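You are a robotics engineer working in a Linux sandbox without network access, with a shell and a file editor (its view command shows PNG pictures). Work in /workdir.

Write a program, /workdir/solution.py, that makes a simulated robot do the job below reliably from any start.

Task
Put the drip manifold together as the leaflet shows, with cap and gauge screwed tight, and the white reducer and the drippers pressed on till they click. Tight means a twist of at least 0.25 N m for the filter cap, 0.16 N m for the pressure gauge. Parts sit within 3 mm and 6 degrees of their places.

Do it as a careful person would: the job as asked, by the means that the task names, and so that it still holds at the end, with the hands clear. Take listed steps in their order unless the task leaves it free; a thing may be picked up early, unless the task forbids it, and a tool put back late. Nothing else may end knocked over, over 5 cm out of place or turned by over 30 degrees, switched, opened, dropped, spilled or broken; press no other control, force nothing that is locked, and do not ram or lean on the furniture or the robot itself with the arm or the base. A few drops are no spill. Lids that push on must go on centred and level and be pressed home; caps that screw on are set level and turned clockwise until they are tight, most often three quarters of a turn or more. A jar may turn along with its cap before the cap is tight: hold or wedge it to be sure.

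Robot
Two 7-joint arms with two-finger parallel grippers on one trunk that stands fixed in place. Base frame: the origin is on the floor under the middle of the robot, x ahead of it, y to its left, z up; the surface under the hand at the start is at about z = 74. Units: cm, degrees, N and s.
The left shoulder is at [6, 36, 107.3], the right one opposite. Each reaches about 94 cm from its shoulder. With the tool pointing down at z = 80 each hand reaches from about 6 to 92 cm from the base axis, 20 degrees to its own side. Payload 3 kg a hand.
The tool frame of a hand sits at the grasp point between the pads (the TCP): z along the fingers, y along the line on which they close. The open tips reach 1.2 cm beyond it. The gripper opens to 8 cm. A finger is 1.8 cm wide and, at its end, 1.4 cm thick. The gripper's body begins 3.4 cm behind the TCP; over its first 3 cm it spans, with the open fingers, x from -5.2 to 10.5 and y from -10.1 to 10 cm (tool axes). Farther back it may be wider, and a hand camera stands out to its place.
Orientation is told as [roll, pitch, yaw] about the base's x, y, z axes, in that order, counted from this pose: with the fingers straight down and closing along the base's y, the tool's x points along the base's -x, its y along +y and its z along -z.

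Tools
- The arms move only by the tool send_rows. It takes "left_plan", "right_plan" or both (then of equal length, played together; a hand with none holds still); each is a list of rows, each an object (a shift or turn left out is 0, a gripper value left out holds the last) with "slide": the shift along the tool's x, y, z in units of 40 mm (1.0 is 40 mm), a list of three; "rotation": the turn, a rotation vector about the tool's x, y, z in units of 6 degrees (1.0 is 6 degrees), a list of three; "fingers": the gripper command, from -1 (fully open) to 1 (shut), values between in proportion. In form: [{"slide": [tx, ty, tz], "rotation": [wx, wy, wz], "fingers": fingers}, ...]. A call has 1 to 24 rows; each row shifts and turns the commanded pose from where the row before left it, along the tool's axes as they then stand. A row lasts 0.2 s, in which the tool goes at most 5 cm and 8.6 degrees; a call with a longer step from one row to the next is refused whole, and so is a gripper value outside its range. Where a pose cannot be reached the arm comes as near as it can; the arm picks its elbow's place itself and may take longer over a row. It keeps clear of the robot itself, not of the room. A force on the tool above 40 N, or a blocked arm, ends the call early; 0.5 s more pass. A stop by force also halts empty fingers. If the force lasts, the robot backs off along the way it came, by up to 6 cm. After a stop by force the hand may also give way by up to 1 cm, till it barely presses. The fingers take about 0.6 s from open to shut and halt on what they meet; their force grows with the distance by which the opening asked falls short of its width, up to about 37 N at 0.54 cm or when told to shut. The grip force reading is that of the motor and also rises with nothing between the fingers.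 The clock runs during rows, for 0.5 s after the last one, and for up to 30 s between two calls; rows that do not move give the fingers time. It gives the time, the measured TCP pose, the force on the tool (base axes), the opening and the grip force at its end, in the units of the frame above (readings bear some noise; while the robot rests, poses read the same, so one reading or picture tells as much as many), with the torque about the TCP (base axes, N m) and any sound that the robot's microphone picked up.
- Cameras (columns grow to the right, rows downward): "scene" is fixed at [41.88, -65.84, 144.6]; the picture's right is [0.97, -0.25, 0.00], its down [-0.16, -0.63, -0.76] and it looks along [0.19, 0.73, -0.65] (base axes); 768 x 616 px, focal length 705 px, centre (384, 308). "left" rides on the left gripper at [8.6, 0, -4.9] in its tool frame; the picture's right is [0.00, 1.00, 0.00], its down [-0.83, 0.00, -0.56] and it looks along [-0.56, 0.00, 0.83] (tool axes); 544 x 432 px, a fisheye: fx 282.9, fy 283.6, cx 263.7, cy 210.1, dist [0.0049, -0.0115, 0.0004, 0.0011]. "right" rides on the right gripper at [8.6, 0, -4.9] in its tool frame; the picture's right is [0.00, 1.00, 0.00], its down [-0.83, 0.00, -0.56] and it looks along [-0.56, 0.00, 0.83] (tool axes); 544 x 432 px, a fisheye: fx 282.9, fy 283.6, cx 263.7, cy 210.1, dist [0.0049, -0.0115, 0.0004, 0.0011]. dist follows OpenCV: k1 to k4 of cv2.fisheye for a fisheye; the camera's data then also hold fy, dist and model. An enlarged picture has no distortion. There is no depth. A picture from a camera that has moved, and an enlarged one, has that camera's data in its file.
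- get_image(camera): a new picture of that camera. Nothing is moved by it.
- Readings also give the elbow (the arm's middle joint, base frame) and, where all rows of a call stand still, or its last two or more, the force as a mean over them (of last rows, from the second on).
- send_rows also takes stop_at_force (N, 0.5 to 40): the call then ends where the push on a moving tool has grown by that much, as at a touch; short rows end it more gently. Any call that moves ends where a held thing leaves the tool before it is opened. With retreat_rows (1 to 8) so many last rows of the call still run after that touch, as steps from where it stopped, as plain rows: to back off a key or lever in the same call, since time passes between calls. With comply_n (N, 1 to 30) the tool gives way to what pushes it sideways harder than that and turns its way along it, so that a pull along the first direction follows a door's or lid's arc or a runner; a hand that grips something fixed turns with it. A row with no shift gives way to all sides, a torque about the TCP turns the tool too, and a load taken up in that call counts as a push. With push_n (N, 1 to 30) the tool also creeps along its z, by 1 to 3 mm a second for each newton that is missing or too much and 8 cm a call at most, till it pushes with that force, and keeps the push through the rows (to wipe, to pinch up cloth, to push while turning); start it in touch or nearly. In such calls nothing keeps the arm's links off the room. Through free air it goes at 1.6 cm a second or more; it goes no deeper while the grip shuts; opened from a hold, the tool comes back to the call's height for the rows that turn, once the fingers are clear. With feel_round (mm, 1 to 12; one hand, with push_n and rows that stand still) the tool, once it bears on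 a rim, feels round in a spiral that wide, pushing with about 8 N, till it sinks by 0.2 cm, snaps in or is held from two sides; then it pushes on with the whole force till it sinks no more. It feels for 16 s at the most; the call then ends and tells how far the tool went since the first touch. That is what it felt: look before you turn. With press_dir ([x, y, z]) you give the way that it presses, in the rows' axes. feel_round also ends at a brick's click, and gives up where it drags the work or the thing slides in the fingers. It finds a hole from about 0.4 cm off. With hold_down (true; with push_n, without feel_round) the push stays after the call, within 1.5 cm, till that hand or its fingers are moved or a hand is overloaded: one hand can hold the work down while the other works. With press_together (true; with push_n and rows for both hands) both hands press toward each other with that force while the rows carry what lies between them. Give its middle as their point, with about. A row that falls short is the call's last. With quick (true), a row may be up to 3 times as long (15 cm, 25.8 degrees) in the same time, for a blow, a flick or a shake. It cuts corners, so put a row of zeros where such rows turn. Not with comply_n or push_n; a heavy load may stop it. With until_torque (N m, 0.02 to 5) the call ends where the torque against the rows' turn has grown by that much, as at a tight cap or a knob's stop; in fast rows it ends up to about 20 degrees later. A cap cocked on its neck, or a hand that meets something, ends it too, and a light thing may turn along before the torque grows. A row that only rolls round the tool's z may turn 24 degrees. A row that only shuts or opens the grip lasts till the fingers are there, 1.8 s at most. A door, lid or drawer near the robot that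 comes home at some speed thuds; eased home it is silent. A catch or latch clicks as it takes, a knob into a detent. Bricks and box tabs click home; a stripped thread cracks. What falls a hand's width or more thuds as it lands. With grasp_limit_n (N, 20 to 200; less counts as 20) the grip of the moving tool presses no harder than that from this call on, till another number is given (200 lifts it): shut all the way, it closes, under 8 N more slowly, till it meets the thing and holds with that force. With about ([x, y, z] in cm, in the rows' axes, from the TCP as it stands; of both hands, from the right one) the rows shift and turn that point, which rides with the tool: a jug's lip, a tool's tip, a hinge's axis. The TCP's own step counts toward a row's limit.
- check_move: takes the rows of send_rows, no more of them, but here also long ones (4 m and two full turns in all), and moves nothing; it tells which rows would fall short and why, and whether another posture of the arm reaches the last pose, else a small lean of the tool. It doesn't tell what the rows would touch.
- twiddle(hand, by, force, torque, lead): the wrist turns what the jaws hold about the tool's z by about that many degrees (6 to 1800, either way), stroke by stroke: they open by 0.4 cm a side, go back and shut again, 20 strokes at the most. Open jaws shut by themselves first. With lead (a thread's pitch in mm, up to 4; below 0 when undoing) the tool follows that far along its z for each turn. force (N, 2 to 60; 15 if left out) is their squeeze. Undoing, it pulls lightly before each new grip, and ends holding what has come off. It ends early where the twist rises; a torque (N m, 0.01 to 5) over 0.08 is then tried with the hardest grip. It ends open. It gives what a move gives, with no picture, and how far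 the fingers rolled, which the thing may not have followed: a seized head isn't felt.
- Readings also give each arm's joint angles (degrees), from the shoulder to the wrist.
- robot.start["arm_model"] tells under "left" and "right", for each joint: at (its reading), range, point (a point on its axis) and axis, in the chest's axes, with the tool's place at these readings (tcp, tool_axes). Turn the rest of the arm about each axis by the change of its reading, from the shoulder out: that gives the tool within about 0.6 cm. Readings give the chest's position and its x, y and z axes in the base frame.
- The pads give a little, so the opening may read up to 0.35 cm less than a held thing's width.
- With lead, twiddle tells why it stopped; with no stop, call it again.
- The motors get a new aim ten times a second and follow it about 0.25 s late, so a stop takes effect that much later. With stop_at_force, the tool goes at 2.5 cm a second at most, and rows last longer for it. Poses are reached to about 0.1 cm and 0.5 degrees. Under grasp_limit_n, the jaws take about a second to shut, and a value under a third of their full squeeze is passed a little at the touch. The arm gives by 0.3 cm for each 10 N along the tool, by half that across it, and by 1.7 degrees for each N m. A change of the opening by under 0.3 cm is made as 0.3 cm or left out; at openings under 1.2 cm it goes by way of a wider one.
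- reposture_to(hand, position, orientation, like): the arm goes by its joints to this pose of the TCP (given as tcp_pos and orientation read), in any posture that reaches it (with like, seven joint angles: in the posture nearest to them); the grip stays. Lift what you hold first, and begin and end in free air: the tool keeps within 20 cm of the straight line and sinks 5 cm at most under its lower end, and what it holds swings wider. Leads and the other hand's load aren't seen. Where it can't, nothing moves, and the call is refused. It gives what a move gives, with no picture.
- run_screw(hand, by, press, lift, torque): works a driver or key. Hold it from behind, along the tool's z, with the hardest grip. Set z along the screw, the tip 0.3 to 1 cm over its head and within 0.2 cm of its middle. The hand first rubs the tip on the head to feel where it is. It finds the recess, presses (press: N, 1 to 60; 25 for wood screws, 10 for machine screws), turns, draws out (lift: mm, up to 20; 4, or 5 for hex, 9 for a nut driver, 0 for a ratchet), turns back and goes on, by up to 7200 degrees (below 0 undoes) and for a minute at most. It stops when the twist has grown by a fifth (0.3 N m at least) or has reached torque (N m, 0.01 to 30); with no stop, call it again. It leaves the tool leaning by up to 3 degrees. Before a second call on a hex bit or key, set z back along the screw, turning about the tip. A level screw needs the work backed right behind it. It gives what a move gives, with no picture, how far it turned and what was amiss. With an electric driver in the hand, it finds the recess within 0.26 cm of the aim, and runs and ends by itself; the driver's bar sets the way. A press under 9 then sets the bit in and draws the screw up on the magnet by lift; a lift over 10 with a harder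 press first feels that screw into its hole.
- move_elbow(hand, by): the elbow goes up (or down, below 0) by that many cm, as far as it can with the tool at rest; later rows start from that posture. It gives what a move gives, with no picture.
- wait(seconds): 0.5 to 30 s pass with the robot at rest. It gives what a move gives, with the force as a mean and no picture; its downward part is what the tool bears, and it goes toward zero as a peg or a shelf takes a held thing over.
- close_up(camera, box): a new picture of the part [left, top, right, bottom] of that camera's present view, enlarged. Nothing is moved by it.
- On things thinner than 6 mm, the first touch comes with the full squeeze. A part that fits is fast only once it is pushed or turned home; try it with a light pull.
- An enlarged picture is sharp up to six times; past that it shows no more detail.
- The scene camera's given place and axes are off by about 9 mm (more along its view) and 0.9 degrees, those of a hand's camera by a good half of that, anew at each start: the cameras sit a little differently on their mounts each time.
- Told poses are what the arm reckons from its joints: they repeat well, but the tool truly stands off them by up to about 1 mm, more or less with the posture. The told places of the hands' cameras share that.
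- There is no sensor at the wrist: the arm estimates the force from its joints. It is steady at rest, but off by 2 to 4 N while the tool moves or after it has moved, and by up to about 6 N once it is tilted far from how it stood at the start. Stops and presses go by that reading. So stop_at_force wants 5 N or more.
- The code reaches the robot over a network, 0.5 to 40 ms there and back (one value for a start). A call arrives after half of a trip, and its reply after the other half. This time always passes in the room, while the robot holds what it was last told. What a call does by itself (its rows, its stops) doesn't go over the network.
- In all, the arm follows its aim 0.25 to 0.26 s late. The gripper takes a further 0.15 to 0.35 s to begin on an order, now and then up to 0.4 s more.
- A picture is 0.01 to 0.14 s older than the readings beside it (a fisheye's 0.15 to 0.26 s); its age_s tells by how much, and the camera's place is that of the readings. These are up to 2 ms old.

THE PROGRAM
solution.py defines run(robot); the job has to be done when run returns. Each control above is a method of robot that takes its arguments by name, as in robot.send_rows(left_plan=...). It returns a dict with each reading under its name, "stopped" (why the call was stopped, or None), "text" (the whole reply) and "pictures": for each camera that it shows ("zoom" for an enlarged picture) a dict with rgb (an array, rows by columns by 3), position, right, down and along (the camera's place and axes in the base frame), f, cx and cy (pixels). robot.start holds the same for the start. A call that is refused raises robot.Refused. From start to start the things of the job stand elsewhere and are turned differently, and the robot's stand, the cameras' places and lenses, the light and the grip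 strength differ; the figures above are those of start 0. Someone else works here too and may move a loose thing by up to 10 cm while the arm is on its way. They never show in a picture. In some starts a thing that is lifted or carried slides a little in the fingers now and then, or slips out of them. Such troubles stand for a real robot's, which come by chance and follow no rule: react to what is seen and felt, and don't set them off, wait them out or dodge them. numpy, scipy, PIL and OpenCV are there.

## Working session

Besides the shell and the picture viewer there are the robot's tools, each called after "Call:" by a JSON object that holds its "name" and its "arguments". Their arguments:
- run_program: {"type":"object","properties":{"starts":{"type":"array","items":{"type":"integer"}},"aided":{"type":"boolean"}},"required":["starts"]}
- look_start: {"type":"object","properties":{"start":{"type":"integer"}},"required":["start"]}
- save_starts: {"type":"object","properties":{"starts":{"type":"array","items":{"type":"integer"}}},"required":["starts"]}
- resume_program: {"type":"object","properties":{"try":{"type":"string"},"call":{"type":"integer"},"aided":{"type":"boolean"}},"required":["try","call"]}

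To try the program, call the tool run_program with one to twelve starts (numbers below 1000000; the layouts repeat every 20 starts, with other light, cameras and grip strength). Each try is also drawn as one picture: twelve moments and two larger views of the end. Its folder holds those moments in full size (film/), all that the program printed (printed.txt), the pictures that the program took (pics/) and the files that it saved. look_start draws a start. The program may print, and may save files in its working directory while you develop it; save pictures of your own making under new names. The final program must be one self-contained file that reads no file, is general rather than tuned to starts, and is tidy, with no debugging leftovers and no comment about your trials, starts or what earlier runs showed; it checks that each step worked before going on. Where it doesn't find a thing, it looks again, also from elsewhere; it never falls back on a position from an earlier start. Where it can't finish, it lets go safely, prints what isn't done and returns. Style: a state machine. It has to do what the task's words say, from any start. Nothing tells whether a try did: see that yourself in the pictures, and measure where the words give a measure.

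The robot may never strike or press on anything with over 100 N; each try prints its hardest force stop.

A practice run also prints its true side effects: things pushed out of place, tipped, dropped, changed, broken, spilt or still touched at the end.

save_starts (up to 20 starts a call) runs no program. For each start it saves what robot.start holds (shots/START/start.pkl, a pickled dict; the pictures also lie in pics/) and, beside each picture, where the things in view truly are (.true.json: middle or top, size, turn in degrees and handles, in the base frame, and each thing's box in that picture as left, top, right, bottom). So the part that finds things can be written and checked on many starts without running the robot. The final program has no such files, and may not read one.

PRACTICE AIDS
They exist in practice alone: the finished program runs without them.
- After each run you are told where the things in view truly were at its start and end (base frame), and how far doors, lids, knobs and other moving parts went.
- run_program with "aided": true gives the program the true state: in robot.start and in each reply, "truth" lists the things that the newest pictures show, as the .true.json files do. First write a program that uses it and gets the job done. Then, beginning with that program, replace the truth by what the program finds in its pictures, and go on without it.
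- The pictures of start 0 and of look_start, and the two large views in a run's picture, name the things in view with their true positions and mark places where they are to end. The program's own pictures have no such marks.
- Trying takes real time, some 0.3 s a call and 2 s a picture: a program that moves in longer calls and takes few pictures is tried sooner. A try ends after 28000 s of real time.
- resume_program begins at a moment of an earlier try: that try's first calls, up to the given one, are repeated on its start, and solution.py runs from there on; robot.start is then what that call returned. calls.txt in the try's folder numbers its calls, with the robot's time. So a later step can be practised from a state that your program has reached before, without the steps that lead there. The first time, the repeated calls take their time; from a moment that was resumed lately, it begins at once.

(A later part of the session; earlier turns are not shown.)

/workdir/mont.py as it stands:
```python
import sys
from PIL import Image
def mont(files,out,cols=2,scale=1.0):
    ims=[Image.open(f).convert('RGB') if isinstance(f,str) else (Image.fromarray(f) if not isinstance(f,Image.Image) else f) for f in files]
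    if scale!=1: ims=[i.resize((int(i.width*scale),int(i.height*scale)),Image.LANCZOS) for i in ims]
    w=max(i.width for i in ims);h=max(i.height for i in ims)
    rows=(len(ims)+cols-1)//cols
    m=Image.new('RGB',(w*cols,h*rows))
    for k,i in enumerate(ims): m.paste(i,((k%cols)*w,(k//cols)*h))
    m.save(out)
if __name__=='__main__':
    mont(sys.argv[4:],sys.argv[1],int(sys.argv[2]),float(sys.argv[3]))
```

```bash
cd /workdir && cat src/70_job.py
```

```text
# ---------------------------------------------------------------- the job

SURVEY_POSES = [(56, 17, 108, 0, 12), (52, 42, 106, 0, 18), (73, 40, 106, -25, 0)]
NOOKS = [(8, -3), (7, 12), (6, 25), (3, -22), (-1, -9), (-9, 6), (18, -24), (14, 38), (-14, -34), (-16, 44)]
TRIES_PER_STEP = 10


class Job:
    """The state machine: each state is the method of its name, and gives the next state."""

    def __init__(self, robot):
        self.rig, self.bench = Rig(robot), Bench(step.kind for step in STEPS)
        self.steps, self.tries = list(STEPS), 0
        self.views, self.early = [], None
        self.seats, self.grasp, self.hand, self.seat = [], None, None, None
        for hand in self.rig.hands:
            hand.gain = colour_gain(View(robot.start["pictures"][hand.name], hand))
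            self.views.append(self.rig.view(hand, robot.start["pictures"][hand.name]))

    @property
    def step(self):
        return self.steps[0]

    def run(self):
        state = State.SURVEY
        while state is not State.DONE:
            try:
                log('==', state.name, self.step.kind.name if self.steps else '')  #DEV
                state = getattr(self, state.name.lower())()
            except (Trouble, self.rig.robot.Refused) as trouble:
                print("trouble in %s: %s" % (state.name, trouble))
                self.tries += 1
                state = State.RECOVER if self.tries < TRIES_PER_STEP else State.FINISH

    # ---- getting about

    def obstacles(self, hand):
        return self.bench.solids() + hand.other.solids(1.0)

    def travel(self, hand, goal):
        goals = plan_route(hand, goal, self.obstacles(hand))
        if not goals:
            hand.mishaps.append(goal)
            raise Trouble("the %s hand has no free way" % hand.name)
        self.rig.move(hand, *goals)

    def park(self, hand):
        if gap_between(hand.pose, hand.park)[0] > 1:
            self.travel(hand, hand.park)
            self.rig.untwist(hand)

    def take_over(self, hand):
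        """This hand works next; the other one keeps out of its way."""
        self.hand, self.bench.manifold = hand, hand.manifold or self.bench.manifold
        self.park(hand.other)

    def open_wide(self, hand):
        if hand.width < 7.8:
            self.rig.grip(hand, 8.0)

    # ---- finding things

    def survey(self):
        """Look at the whole table with both hands."""
        for hand in self.rig.hands:
            if self.bench.manifold:
                self.park(hand)
            self.open_wide(hand)
        shift = (-3.0, 2.0, 1.5) * np.array(self.tries % 3)
        for x, y, z, yaw, tilt in SURVEY_POSES:
            self.move_both({hand: Frame(np.add((x, y, z), shift) * (1, hand.side, 1), aim(yaw * hand.side, tilt))
                            for hand in self.rig.hands})
            self.views += [self.rig.look(hand) for hand in self.rig.hands]
        self.move_both({hand: hand.park for hand in self.rig.hands})
        return State.MAP if all(hand.manifold for hand in self.rig.hands) else State.CALIBRATE

    def move_both(self, goals):
        stopped = self.rig.send({hand: hand.through([goal]) + [goal] * 3 for hand, goal in goals.items()})
        if stopped:
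            raise Trouble(stopped)

    def calibrate(self):
        """Find the manifold; its sockets then tell each hand where its camera sits and where the manifold is."""
        likeness, manifold = max((match_sockets(view, (70, -5), (20, 34), range(-16, 17, 4), 0.2)
                                  for view in self.views), key=lambda found: found[0])
        log('manifold %.2f' % likeness, manifold.p)  #DEV
        if likeness < 0.45:
            raise Trouble("the manifold is not in sight")
        self.bench.manifold = manifold
        self.bench.find_slabs(self.views)
        for hand in self.rig.hands:
            self.take_over(hand)
            marks, target = [], manifold(SOCKET_TOP * EZ)
            for swerve, tilt in ((-60, 5), (0, 18), (60, 5)):
                poses = (facing(target, hand.bearing(target) + swerve * (1 - k / 40), tilt - k, 24 + k / 2)
                         for k in range(self.tries, 40))
                for pose in poses:
                    if hand.reaches(pose, 1.5) and pose.p[2] > TABLE + 17 and hand_room(pose, 8.0, self.obstacles(hand)) > 2.5:
                        self.travel(hand, pose)
                        marks += socket_marks(self.rig.zoom(hand, manifold(corners((-5, -7, 5), (5, 7, 6)))), manifold)
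                        self.views += [self.rig.look(hand)] if swerve else []
                        break
            if len(marks) < 10:
                raise Trouble("the sockets don't show clearly")
            mount, manifold, _ = solve_mount(marks, [], manifold)
            pads = pad_marks([view for view in self.views if view.hand is hand], mount)
            mount, manifold, misfit = solve_mount(marks, pads, manifold)
            log('calibrated', len(marks), len(pads), manifold.p, mount.p, round(misfit, 3))  #DEV
            if misfit > 0.03:
                raise Trouble("the views of the sockets don't agree")
            hand.mount, hand.manifold = mount, manifold
        self.bench.find_slabs(self.views)
        return State.MAP

    def map(self):
        self.bench.find_loose(self.views)
        self.bench.loose = [part for part in self.bench.loose if part.fresh]
        self.views = []
        return State.CHOOSE

    def search(self):
        """Look closely into the nooks in which the survey may miss a part."""
        kind = self.step.kind
        self.bench.fallen.add(kind)
        for x, y in NOOKS:
            spot = self.bench.manifold((x, y, 1))
            hand = max(self.rig.hands, key=lambda hand: hand.slack(Frame(spot, aim())))
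            self.take_over(hand)
            self.open_wide(hand)
            points = spot + corners((-2, -4, 0), (2, 4, 0.5))
            for pose in itertools.islice(plan_viewpoints(hand, spot, points, self.obstacles(hand)), 1):
                self.travel(hand, pose)
                self.bench.find_loose([self.rig.look(hand)], (spot[:2], (18, 18)))
            if self.bench.of_kind(kind):
                return State.CHOOSE
        self.tries += 3
        raise Trouble("no %s is to be found" % kind.name)

    def choose(self):
        """Settle which part is taken next, by which hand and how."""
        if not self.steps:
            return State.FINISH
        if not self.bench.of_kind(self.step.kind):
            return State.SEARCH
        self.seats = plan_seats(self.rig.hands, self.step, self.bench.solids())
        if self.early is None:
            self.early = [part.frame.p for part in self.bench.loose if self.would_be_shut_in(part)]
        parts = self.bench.of_kind(self.step.kind)
        if self.early:
            spot = self.early.pop()
            parts = [min(self.bench.loose, key=lambda part: np.linalg.norm(part.frame.p - spot))]
        elif not self.seats:
            parts = []
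        grasps = [self.plan(self.rig.hands, part) for part in parts]
        self.grasp = min(filter(None, grasps), key=lambda grasp: grasp.cost, default=None) or self.make_room(parts)
        log('chosen', self.grasp)  #DEV
        return State.LOOK

    def plan(self, hands, part):
        if part.kind is self.step.kind and self.seats:
            return plan_grasp(hands, part, self.seats, self.bench.solids(part))
        return plan_move(hands, part, self.bench.solids(part))

    def would_be_shut_in(self, part):
        """Whether the parts that are fitted before it will keep the hands from this one."""
        earlier = itertools.takewhile(lambda step: step.kind is not part.kind, self.steps)
        steps = [*earlier, next(step for step in self.steps if step.kind is part.kind)]
        steps = steps if part.kind in (RED, GREEN, YELLOW) else steps[:-1]
        added = [solid for step in steps for solid in step.kind.solids(Frame(self.bench.manifold(step.place)))]
        if part.kind is SEAL or room(part.frame.p, added) > 13:
            return False
        later = plan_move(self.rig.hands, part, self.bench.fixed() + added)
        if later and later.cost < 7:
            return False
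        now = plan_move(self.rig.hands, part, self.bench.solids(part))
        return bool(now) and (not later or later.cost > now.cost + 2)

    def make_room(self, parts):
        """A grasp on a neighbour that keeps the hands from the parts, or from their place."""
        spots = [part.frame.p for part in parts] or [self.bench.manifold(self.step.place)]
        gaps = {part: min(np.linalg.norm(part.frame.p - spot) for spot in spots)
                for part in self.bench.loose if part not in parts and not on_post(part)}
        for part in sorted(gaps, key=gaps.get):
            grasp = gaps[part] < 12 and plan_move(self.rig.hands, part, self.bench.solids(part))
            if grasp:
                return grasp
        self.tries += 3
        raise Trouble("no hand can get at the %s" % self.step.kind.name)

    def look(self):
        """See the chosen part and what lies round it from close by, and plan the grasp anew."""
        hand, known = self.grasp.hand, self.grasp.part
        kind, views, found = known.kind, [], []
        self.take_over(hand)
        self.open_wide(hand)
        yaw = heading(-self.grasp.pose.R[:, 0])
        poses = plan_viewpoints(hand, known.frame.p, known.frame(kind.skin[::7]),
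                                self.bench.solids(known) + hand.other.solids(1.0), yaw)
        for pose in itertools.islice(poses, 3):
            self.travel(hand, pose)
            views.append(self.rig.look(hand))
            self.bench.find_loose(views, (known.frame.p[:2], (14, 14)))
            found = [part for part in self.bench.of_kind(kind) if part.fresh]
            if found:
                break
        if not found:
            self.bench.fallen.add(kind)
            self.bench.astray = True
            raise Trouble("the %s is no longer where it was" % kind.name)
        part = min(found, key=lambda part: np.linalg.norm(part.frame.p - known.frame.p))
        self.bench.refit_rack(views[-1])
        self.sharpen(hand, part)
        if np.linalg.norm(part.frame.p - known.frame.p) > 1.0:
            self.tries += 0.25
            return State.CHOOSE if self.tries < TRIES_PER_STEP else State.FINISH
        self.grasp = self.plan([hand], part)
        log('planned', self.grasp)  #DEV
        if not self.grasp:
            raise Trouble("the %s hand can't get at the %s" % (hand.name, kind.name))
        return State.PICK

    def sharpen(self, hand, part):
        """Correct the part's frame from an enlarged picture; False if the part should show but doesn't."""
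        view = self.rig.zoom(hand, part.kind.box(part.frame, 0.9), self.bench.solids(part))
        if view.shows(part.frame(part.kind.skin)).mean() < 0.45:
            log('hidden')  #DEV
            return True
        support, frame = locate_resting(part.kind, part.frame, [view], 0.2, (0.3, 0.2, 0.12, 0.08, 0.05), 0.5)
        log('sharpen %.2f' % support, frame.p - part.frame.p, 'turn %.1f' % angle_between(frame.axis, part.frame.axis), frame.p, frame.axis)  #DEV
        if support < 0.4 or np.linalg.norm(frame.p - part.frame.p) > 0.6:
            return False
        part.frame = frame
        return True

    # ---- handling a part

    def pick(self):
        """Take the part, and make sure by the opening that the fingers hold it as planned."""
        rig, grasp = self.rig, self.grasp
        hand, part, before = grasp.hand, grasp.part, grasp.part.frame
        rig.grip(hand, grasp.width)
        self.travel(hand, grasp.pose.moved(HOVER * EZ))
        if not self.sharpen(hand, part):
            self.tries += 0.5
            return State.LOOK if self.tries < TRIES_PER_STEP else State.FINISH
        turned = turn(EZ, heading(part.frame.axis) - heading(before.axis) if abs(before.axis[2]) < 0.9 else 0)
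        pose = Frame((*part.frame.p[:2], before.p[2]) + turned @ (grasp.pose.p - before.p), turned @ grasp.pose.R)
        if on_post(part):
            pose.p[2] = TABLE + SEAL.rests[0].height + SEAL.grips.hold
        rig.move(hand, pose.moved((HOVER - 0.6) * EZ))
        if rig.feel(hand, pose, force=7, step=0.5) > 0.3:
            hand.mishaps.append(pose)
            raise Trouble("the fingers met something on the way to the %s" % part.kind.name)
        rig.shut(hand)
        held = (hand.pose if part.kind is SEAL else straddle(part, hand.pose)[0]).inverse() @ part.frame
        if on_post(part):
            narrowest, widest, held.p[2] = 1.0, 4.2, 1.08
            self.strip_seal(hand, pose)
        elif grasp.then is State.SET_DOWN:
            narrowest, widest = 0.3, grasp.span + 0.4
        else:
            narrowest, widest = max(0.3, grasp.span - 0.45), grasp.span + 0.3
        if not narrowest < hand.width < widest:
            hand.mishaps.append(pose)
            rig.release(hand, grasp.width)
            raise Trouble("the fingers missed the %s" % part.kind.name)
        hand.load, hand.held, self.seat = part, held, grasp.seat
        self.bench.loose.remove(part)
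        rig.move(hand, pose.moved(HOVER * EZ), step=1.2)
        return grasp.then

    def strip_seal(self, hand, pose):
        """Draw the pinched seal just over the boss of its post, where it folds flat between the fingers."""
        for lift in (0.64, 0.95):
            self.rig.send({hand: [pose.moved((lift - 0.32) * EZ)] + [pose.moved(lift * EZ)] * 5}, free=False)
            self.rig.wait(0.7)
            log('strip', hand)  #DEV
            if hand.width < 4.2:
                break

    def set_down(self):
        """Put the load where there is room for a better grasp."""
        hand = self.hand
        part, picker = hand.load, None
        if part.kind is self.step.kind and self.seats:
            fitter = min(self.seats, key=lambda seat: seat.cost).hand
            picker = fitter if part.kind is SEAL or (hand.pose @ hand.held).axis[2] > 0.9 else fitter.other
        width = 6.2 if part.kind is SEAL and hand.width > 1.0 else min(8.0, max(1.6, hand.width + 1.5))
        pose = plan_set_down(hand, hand.pose.R, width, self.obstacles(hand), picker)
        if not pose:
            raise Trouble("there is no room to set the %s down" % part.kind.name)
        self.travel(hand, pose.moved(1.5 * EZ))
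        self.rig.feel(hand, pose.moved(-0.03 * EZ), step=0.35)
        part.frame = hand.pose @ hand.held
        self.rig.release(hand, width)
        self.bench.loose.append(part)
        self.rig.move(hand, hand.pose.moved((HOVER + 1) * EZ), step=1.5)
        return State.CHOOSE if self.tries < TRIES_PER_STEP else State.FINISH

    def see_load(self, hand):
        """Look how the part lies in the fingers by now."""
        kind = hand.load.kind
        view = self.rig.zoom(hand, kind.box(hand.pose @ hand.held, 1.0))
        support, held = find_in_hand(kind, hand.held, view)
        shift, degrees = np.linalg.norm(held.p - hand.held.p), angle_between(held.axis, hand.held.axis)
        log('in hand %.2f' % support, held.p - hand.held.p, 'turn %.1f' % degrees, held.p, held.axis)  #DEV
        if support > 0.4:
            hand.held = blend(hand.held, held, 1.0 if shift > 0.2 or degrees > 3 else 0.5)

    def hand_over(self):
        """The other hand takes the part along its axis."""
        rig, giver, taker = self.rig, self.hand, self.hand.other
        part, kind, hold = giver.load, giver.load.kind, usual_hold(giver.load.kind, self.seat.tilt)
        meeting, axes = plan_meeting(giver, self.seat.tilt, self.bench.solids())
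        self.travel(giver, meeting)
        self.see_load(giver)
        frame = giver.pose @ giver.held

        def taking():
            return Frame(frame((0, 0, kind.grips.hold)), swing(axes @ hold.axis, frame.axis) @ axes)

        rig.grip(taker, open_width(kind) + 0.6)
        self.travel(taker, taking().slid((0, 0, -6 - kind.skin[:, 2].max())))
        rig.move(taker, taking().slid((0, 0, -2.5 - kind.skin[:, 2].max())), step=2)
        for _ in range(3):
            rig.check_load(giver)
            view = rig.zoom(taker, kind.box(frame, 0.9))
            support, seen = locate(kind.shaded, frame, [view], 0.15 * np.eye(3),
                                   3 * np.array([axes[:, 1], np.cross(axes[:, 1], frame.axis)]),
                                   (0.4, 0.3, 0.2, 0.1, 0.06, 0.04))
            log('by taker %.2f' % support, seen.p - frame.p, 'turn %.1f' % angle_between(seen.axis, frame.axis))  #DEV
            if support > 0.4:
                frame = seen
                break
            self.see_load(giver)
            frame = giver.pose @ giver.held
        else:
            raise Trouble("the %s doesn't show to the other hand" % kind.name)
        rig.move(taker, taking().slid((0, 0, -2.4)), step=1.5)
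        if rig.feel(taker, taking(), force=7, step=0.5) > 0.35:
            raise Trouble("the hands met before the %s was between the fingers" % kind.name)
        rig.shut(taker)
        if not -0.45 < taker.width - (open_width(kind) - 0.8) < 0.3:
            rig.grip(taker, open_width(kind) + 0.6)
            rig.check_load(giver)
            raise Trouble("the other hand missed the %s" % kind.name)
        taker.load, taker.held, giver.load = part, taker.pose.inverse() @ frame, None
        taker.held.p[1] = 0
        rig.grip(giver, giver.width + 2.2)
        rig.move(giver, giver.pose.slid((0, 0, -8)), step=2)
        self.take_over(taker)
        return State.BRING

    def bring(self):
        """Set the part on its place, till it bears."""
        rig, hand, step = self.rig, self.hand, self.step
        for _ in range(3):
            seat = self.seat = plan_seat(hand, step, hand.held, self.bench.solids()) or self.seat
            self.travel(hand, seat_pose(hand, step, hand.held, seat.yaws[0], step.entry + 0.8))
            self.see_load(hand)
            rig.sounds = ""
            rig.move(hand, seat_pose(hand, step, hand.held, seat.yaws[0], step.entry), step=0.6)
            lowest = step.touch - (0.0 if step.then is State.LAY else 0.4)
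            rig.feel(hand, seat_pose(hand, step, hand.held, seat.yaws[0], lowest), step=0.35)
            height = self.height(hand)
            log('bears at %.2f' % height)  #DEV
            if height < step.touch + 0.35:
                return step.then
            rig.move(hand, hand.pose.moved((step.entry + 0.8 - height) * EZ), step=0.6)
        raise Trouble("the %s doesn't go onto its place" % step.kind.name)

    def height(self, hand):
        """How high the held part is above its place."""
        return (hand.pose(hand.held.p) - hand.manifold(self.step.place))[2]

    # ---- fastening a part

    def let_go(self):
        self.rig.release(self.hand, open_width(self.step.kind))
        return State.CHECK

    def lay(self):
        """Let the seal fall round the filter and the neck."""
        self.rig.release(self.hand, open_width(SEAL))
        self.rig.wait(0.6)
        return State.CHECK

    def screw(self):
        """Turn the part clockwise, stroke by stroke, till it resists with well over the twist asked."""
        rig, hand, step = self.rig, self.hand, self.step
        yaws = np.arange(self.seat.yaws[0], self.seat.yaws[-1] - 1, -8)[:25]
        axis = Frame(hand.manifold(step.place))
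        total, stops = 0.0, 0
        while total < 2200:
            start = hand.order
            poses = [axis @ Frame(R=turn(EZ, yaw - yaws[0])) @ axis.inverse() @ start for yaw in yaws[1:]]
            stopped = rig.send({hand: poses}, free=False, push_n=4, press_dir=(-start.R[2]).tolist(),
                               until_torque=1.8 * step.torque)
            turned = (heading(start.R[:, 1]) - heading(hand.pose.R[:, 1]) + 20) % 360 - 20
            total += turned
            log('stroke %.0f total %.0f' % (turned, total), hand, stopped or '')  #DEV
            hold = usual_hold(step.kind, self.seat.tilt)
            rig.release(hand, open_width(step.kind))
            stops = stops + 1 if stopped and "torque" in stopped and (not stops or turned < 35) else 0
            if stops > 1:
                return State.CHECK
            back = np.arange(yaws[0] - turned + 4, yaws[0], 8)
            rig.send({hand: [seat_pose(hand, step, hold, yaw, 0.3) for yaw in [*back, yaws[0], yaws[0], yaws[0]]]})
            rig.shut(hand)
            if abs(hand.width - (open_width(step.kind) - 0.9)) > 0.4:
                break
        rig.release(hand, open_width(step.kind))
        raise Trouble("the %s doesn't get tight" % step.kind.name)

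    def press(self):
        """Push the part down, a little harder each time, till it clicks."""
        rig, hand = self.rig, self.hand
        rig.shut(hand, 200)
        start, idle = hand.order, hand.force[2]
        for depth in np.arange(0.4, 2.3, 0.2):
            stopped = rig.send({hand: [start.moved(-depth * EZ)] * 2}, free=False)
            log('press %.1f height %.2f' % (depth, self.height(hand)), hand, stopped or '')  #DEV
            if "snap" in rig.sounds or stopped or hand.force[2] - idle > 31:
                break
        rig.release(hand, open_width(self.step.kind))
        if "snap" not in rig.sounds:
            raise Trouble("the %s did not click" % self.step.kind.name)
        return State.CHECK

    def check(self):
        """See that the part sits in its place."""
        rig, hand, step = self.rig, self.hand, self.step
        home = Frame(hand.manifold(step.place))
        rig.move(hand, hand.pose.moved(max(4.0, step.kind.skin[:, 2].max() + 2) * EZ), step=1.5)
        self.open_wide(hand)
        view = rig.zoom(hand, step.kind.box(home, 1.2), self.bench.solids())
        fits = [locate(step.kind.shaded, home.moved(rise * EZ), [view], np.diag([0.05, 0.05, 0.3]),
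                       3 * np.array([EX, EY]), (0.4, 0.3, 0.2, 0.1, 0.06, 0.04)) for rise in (0, 0.6)]
        support, frame = max(fits, key=lambda found: found[0])
        log('check %.2f' % support, frame.p - home.p, 'lean %.1f' % angle_between(frame.axis, EZ))  #DEV
        self.bench.fitted.append(Part(step.kind, home))
        self.steps.pop(0)
        self.tries = 0
        return State.CHOOSE

    # ---- when things go wrong, and the end

    def recover(self):
        """Free the hands, and look afresh if something has fallen or strayed."""
        for hand in sorted(self.rig.hands, key=lambda hand: hand.load is not None):
            hand.order = hand.pose
            if hand.load and hand.width < 0.25:
                self.bench.fallen.add(hand.load.kind)
                self.bench.astray, hand.load = True, None
                self.rig.wait(2.0)
            if self.bench.manifold and gap_between(hand.pose, hand.park)[0] > 1:
                near = np.linalg.norm(hand.pose.p - hand.other.pose.p) < 15
                self.rig.send({hand: hand.through([hand.pose.moved(-6 * hand.pose.axis if near else HOVER * EZ)], 1.5)})
                if hand.load:
                    self.take_over(hand)
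                    self.set_down()
                self.park(hand)
        if self.bench.astray or not all(hand.manifold for hand in self.rig.hands):
            self.bench.astray = False
            return State.SURVEY
        return State.CHOOSE

    def finish(self):
        """Leave the hands empty and clear, and tell what isn't done."""
        for action in (self.recover, self.recover) if self.steps else ():
            try:
                action()
                break
            except (Trouble, self.rig.robot.Refused) as trouble:
                print("trouble in FINISH:", trouble)
        for hand in self.rig.hands if self.bench.manifold else ():
            try:
                self.park(hand)
            except (Trouble, self.rig.robot.Refused) as trouble:
                print("trouble in FINISH:", trouble)
        if self.steps:
            print("Not fitted:", ", ".join(step.kind.name for step in self.steps))
        else:
            print("The manifold is put together.")
        return State.DONE


def run(robot):
    Job(robot).run()
```

```bash
cd /workdir && cat exp/hook.py build.py dev.py show.py; ls runs/024_start6 | head -20
```

```text
import pickle, time, sys, traceback
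np.set_printoptions(precision=2, suppress=True, linewidth=250)
SHOTS, LAST, LOG, CALLS, T0 = [], {}, [], [0], time.time()
_view = Rig.view
def _saving(self, hand, picture, screens=()):
    v = _view(self, hand, picture, screens)
    f = sys._getframe(1); names = []
    while f and len(names) < 5: names.append(f.f_code.co_name); f = f.f_back
    ok, png = cv2.imencode('.png', picture['rgb'])
    loads = {h.name: (h.load.kind.name, h.held.p.copy(), h.held.R.copy()) for h in self.hands if h.load}
    SHOTS.append(dict({k: x for k, x in picture.items() if k != 'rgb'}, png=png, cam=hand.name if hand else 'scene', who=names, mount=(hand.mount.p, hand.mount.R) if hand else None,
                      gain=hand.gain if hand else np.ones(3), poses={h.name: (h.pose.p, h.pose.R, h.width) for h in self.hands}, loads=loads,
                      manifold=(hand.manifold.p, hand.manifold.R) if hand and hand.manifold else None,
                      screens=[(s.frame.p, s.frame.R, s.half) for s in v.screens], time=LAST.get('time')))
    LOG.append('   [pic %d %s %s]' % (len(SHOTS) - 1, SHOTS[-1]['cam'], '<'.join(names[:3])))
    return v
Rig.view = _saving
_read = Rig.read
def _reading(self, reply):
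    LAST.clear(); LAST.update(reply)
    if reply.get('heard'): LOG.append('   HEARD %s at %.1f' % (reply['heard'], reply['time']))
    return _read(self, reply)
Rig.read = _reading
def _text(a):
    if isinstance(a, Hand):
        R = a.pose.R
        return '%s %s y%.0f t%.0f F%s M%s w%.2f' % (a.name[0].upper(), a.pose.p, heading(-(swing(a.pose.axis, -EZ) @ R)[:, 0]), math.degrees(math.asin(R[2, 0])), a.force.round(1), a.moment, a.width) + (' J%s' % a.joints.round().astype(int) if VERBOSE_JOINTS else '')
    if isinstance(a, Grasp):
        R = a.pose.R
        return '%s %s %s c%.1f %s y%.0f t%.0f l%.0f w%.2f span%.2f %s' % (a.part.kind.name, a.then.name, a.hand.name, a.cost, a.pose.p, heading(-(swing(a.pose.axis, -EZ) @ R)[:, 0]), math.degrees(math.asin(R[2, 0])), math.degrees(math.asin(R[2, 1])), a.width, a.span,
            'seat %s t%.0f c%.1f n%d' % (a.seat.hand.name, a.seat.tilt, a.seat.cost, len(a.seat.yaws)) if a.seat else '')
    return str(a)
VERBOSE_JOINTS = True
def log(*a): LOG.append('%6.1f ' % LAST.get('time', 0) + ' '.join(map(_text, a)))
_print = print
def print(*a):
    log('PRINT', *a); _print('%.0f' % LAST.get('time', 0), *[str(x)[:110] for x in a])
def dump():
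    pickle.dump(SHOTS, open('shots.pkl', 'wb')); open('log.txt', 'w').write('\n'.join(LOG) + '\n')
_run = run
def run(robot):
    try: _run(robot)
    except Exception: LOG.append(traceback.format_exc()); raise
    finally: _print('robot %.0f s, real %.0f s, cpu %.0f s, %d pics' % (LAST.get('time', 0), time.time() - T0, time.process_time(), len(SHOTS))); dump()
# build.py [final] [extra files]: makes solution.py
import sys,glob
src=''.join(open(f).read() for f in sorted(glob.glob('/workdir/src/[0-9]*.py')))
if 'final' in sys.argv[1:]:
    src=''.join(l for l in src.splitlines(True) if not l.rstrip().endswith('#DEV'))
else:
    src+='\n\n'+''.join(open(f).read() for f in sys.argv[1:]+['/workdir/exp/hook.py'])
compile(src,'solution.py','exec'); open('/workdir/solution.py','w').write(src); print(len(src.splitlines()),'lines')
import pickle, glob, json, sys, numpy as np, cv2
from mont import mont
np.set_printoptions(precision=3, suppress=True, linewidth=200)
for f in sorted(glob.glob('/workdir/src/[0-9]*.py')): exec(compile(open(f).read(),f,'exec'))
def draw(view,shape,q,im=None,col=(255,0,255),k=1):
    if im is None: im=cv2.resize(np.clip(view.rgb,0,255).astype(np.uint8),None,fx=k,fy=k,interpolation=cv2.INTER_CUBIC)
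    uv=view.pixels(q)
    for c,a,b,t,n in shape.outline(uv,3):
        P=q[a]*(1-t)+q[b]*t
        if not len(P): continue
        ok=view.shows(view.camera(P))
        for (u,v),o in zip((view.pixels(P)+0.5)*k-0.5,ok):
            if abs(u)<5000 and abs(v)<5000: cv2.circle(im,(int(round(u*16)),int(round(v*16))),int(max(10,np.ptp(uv,axis=0).max()*k*16/300)),col if o else (0,255,255),-1,cv2.LINE_AA,4)
    return im
def crop(im,uv,pad=20,size=384):
    lo=uv.min(0)-pad;hi=uv.max(0)+pad;c=(lo+hi)/2;s=(hi-lo).max()/size
    M=np.array([[s,0,c[0]-s*size/2],[0,s,c[1]-s*size/2]])
    return cv2.warpAffine(im,M,(size,size),flags=cv2.INTER_LINEAR|cv2.WARP_INVERSE_MAP)
def shots(run):
    S=pickle.load(open(f'/workdir/runs/{run}/shots.pkl','rb'))
    return S
def mkview(s,hand=None,screens=True):
    p=dict(s); p['rgb']=cv2.imdecode(s['png'],1)
    h=None
    if s['cam']!='scene':
        h=hand or Hand(s['cam'],1 if s['cam']=='left' else -1)
        if hand is None: h.mount=Frame(*s['mount']); h.gain=s['gain']
        a,b,w=s['poses'][s['cam']]; h.pose=Frame(a,b); h.width=w
    v=View(p,h,[Box(Frame(a,b),-h_,h_) for a,b,h_ in s['screens']] if screens else [])
    v.poses={h:Frame(a,b) for h,(a,b,w) in s['poses'].items()}; v.widths={h:w for h,(a,b,w) in s['poses'].items()}; v.cam=s['cam']; v.who=s['who']
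    return v
def truth(start):
    T={}
    for c in ['scene','left','right']:
        for t in json.load(open(f'/workdir/shots/{start%20}/pics/000_{c}.true.json'))['things']: T[(t['name'],tuple(t['centre']))]=t
    return list(T.values())
def hands_for(start):
    import os
    run='007_start%d'%start if start<10 else '008_start%d'%start
    C=pickle.load(open(f'/workdir/runs/{run}/calib.pkl','rb')); H={}
    for n,(p,R,mp,mR,g) in C.items():
        h=Hand(n,1 if n=='left' else -1); h.mount=Frame(p,R); h.manifold=Frame(mp,mR); h.gain=g; H[n]=h
    return H,run
VERBOSE=False
def log(*a):
    if VERBOSE: print(*a)
def bench_for(start):
    """Bench built from the saved survey (cached)."""
    import os
    H,run=hands_for(start); f=f'/workdir/v/bench{start}.pkl'
    b=Bench([s.kind for s in STEPS]); b.manifold=H['left'].manifold
    K={k.name:k for k in (RED,GREEN,YELLOW,FILTER,SEAL,CAP,GAUGE,REDUCER,RACK,STAND,LEAFLET)}
    if os.path.exists(f):
        sl,lo=pickle.load(open(f,'rb'))
        b.slabs={K[n]:Frame(p,R) for n,p,R in sl}; b.loose=[Part(K[n],Frame(p,R)) for n,p,R in lo]
    else:
        V=[mkview(x,H.get(x['cam'])) for x in shots(run)]; V=[v for v in V if v.lens is not None]
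        b.find_slabs(V[2:8]); b.find_loose(V)
        pickle.dump(([(k.name,x.p,x.R) for k,x in b.slabs.items()],[(p.kind.name,p.frame.p,p.frame.R) for p in b.loose]),open(f,'wb'))
    for h in H.values(): h.pose=h.order=h.park; h.width=8.0
    return b,(H['left'],H['right'])
from dev import *
# show.py run out cols size idx... : montage of the recorded pictures
run,out,cols,size=sys.argv[1],sys.argv[2],int(sys.argv[3]),int(sys.argv[4])
S=shots(run); idx=[]
for a in sys.argv[5:]:
    if '-' in a[1:]: lo,hi=a.split('-'); idx+=range(int(lo),min(int(hi)+1,len(S)))
    else: idx.append(int(a)%len(S))
ims=[]
for i in idx or range(len(S)):
    im=cv2.imdecode(S[i]['png'],1); k=size/max(im.shape[:2]); im=cv2.resize(im,None,fx=k,fy=k,interpolation=cv2.INTER_AREA)
    c=np.zeros((size,size,3),np.uint8); c[:im.shape[0],:im.shape[1]]=im[:size,:size]
    cv2.putText(c,f"{i} {S[i]['cam'][0]} {S[i]['who'][1]}",(3,14),0,0.45,(255,0,255),1); ims.append(c)
mont(ims,out,cols,1); print(len(S))
calls.txt
film
film.png
log.txt
pics
printed.txt
shots.pkl
solution.py
```

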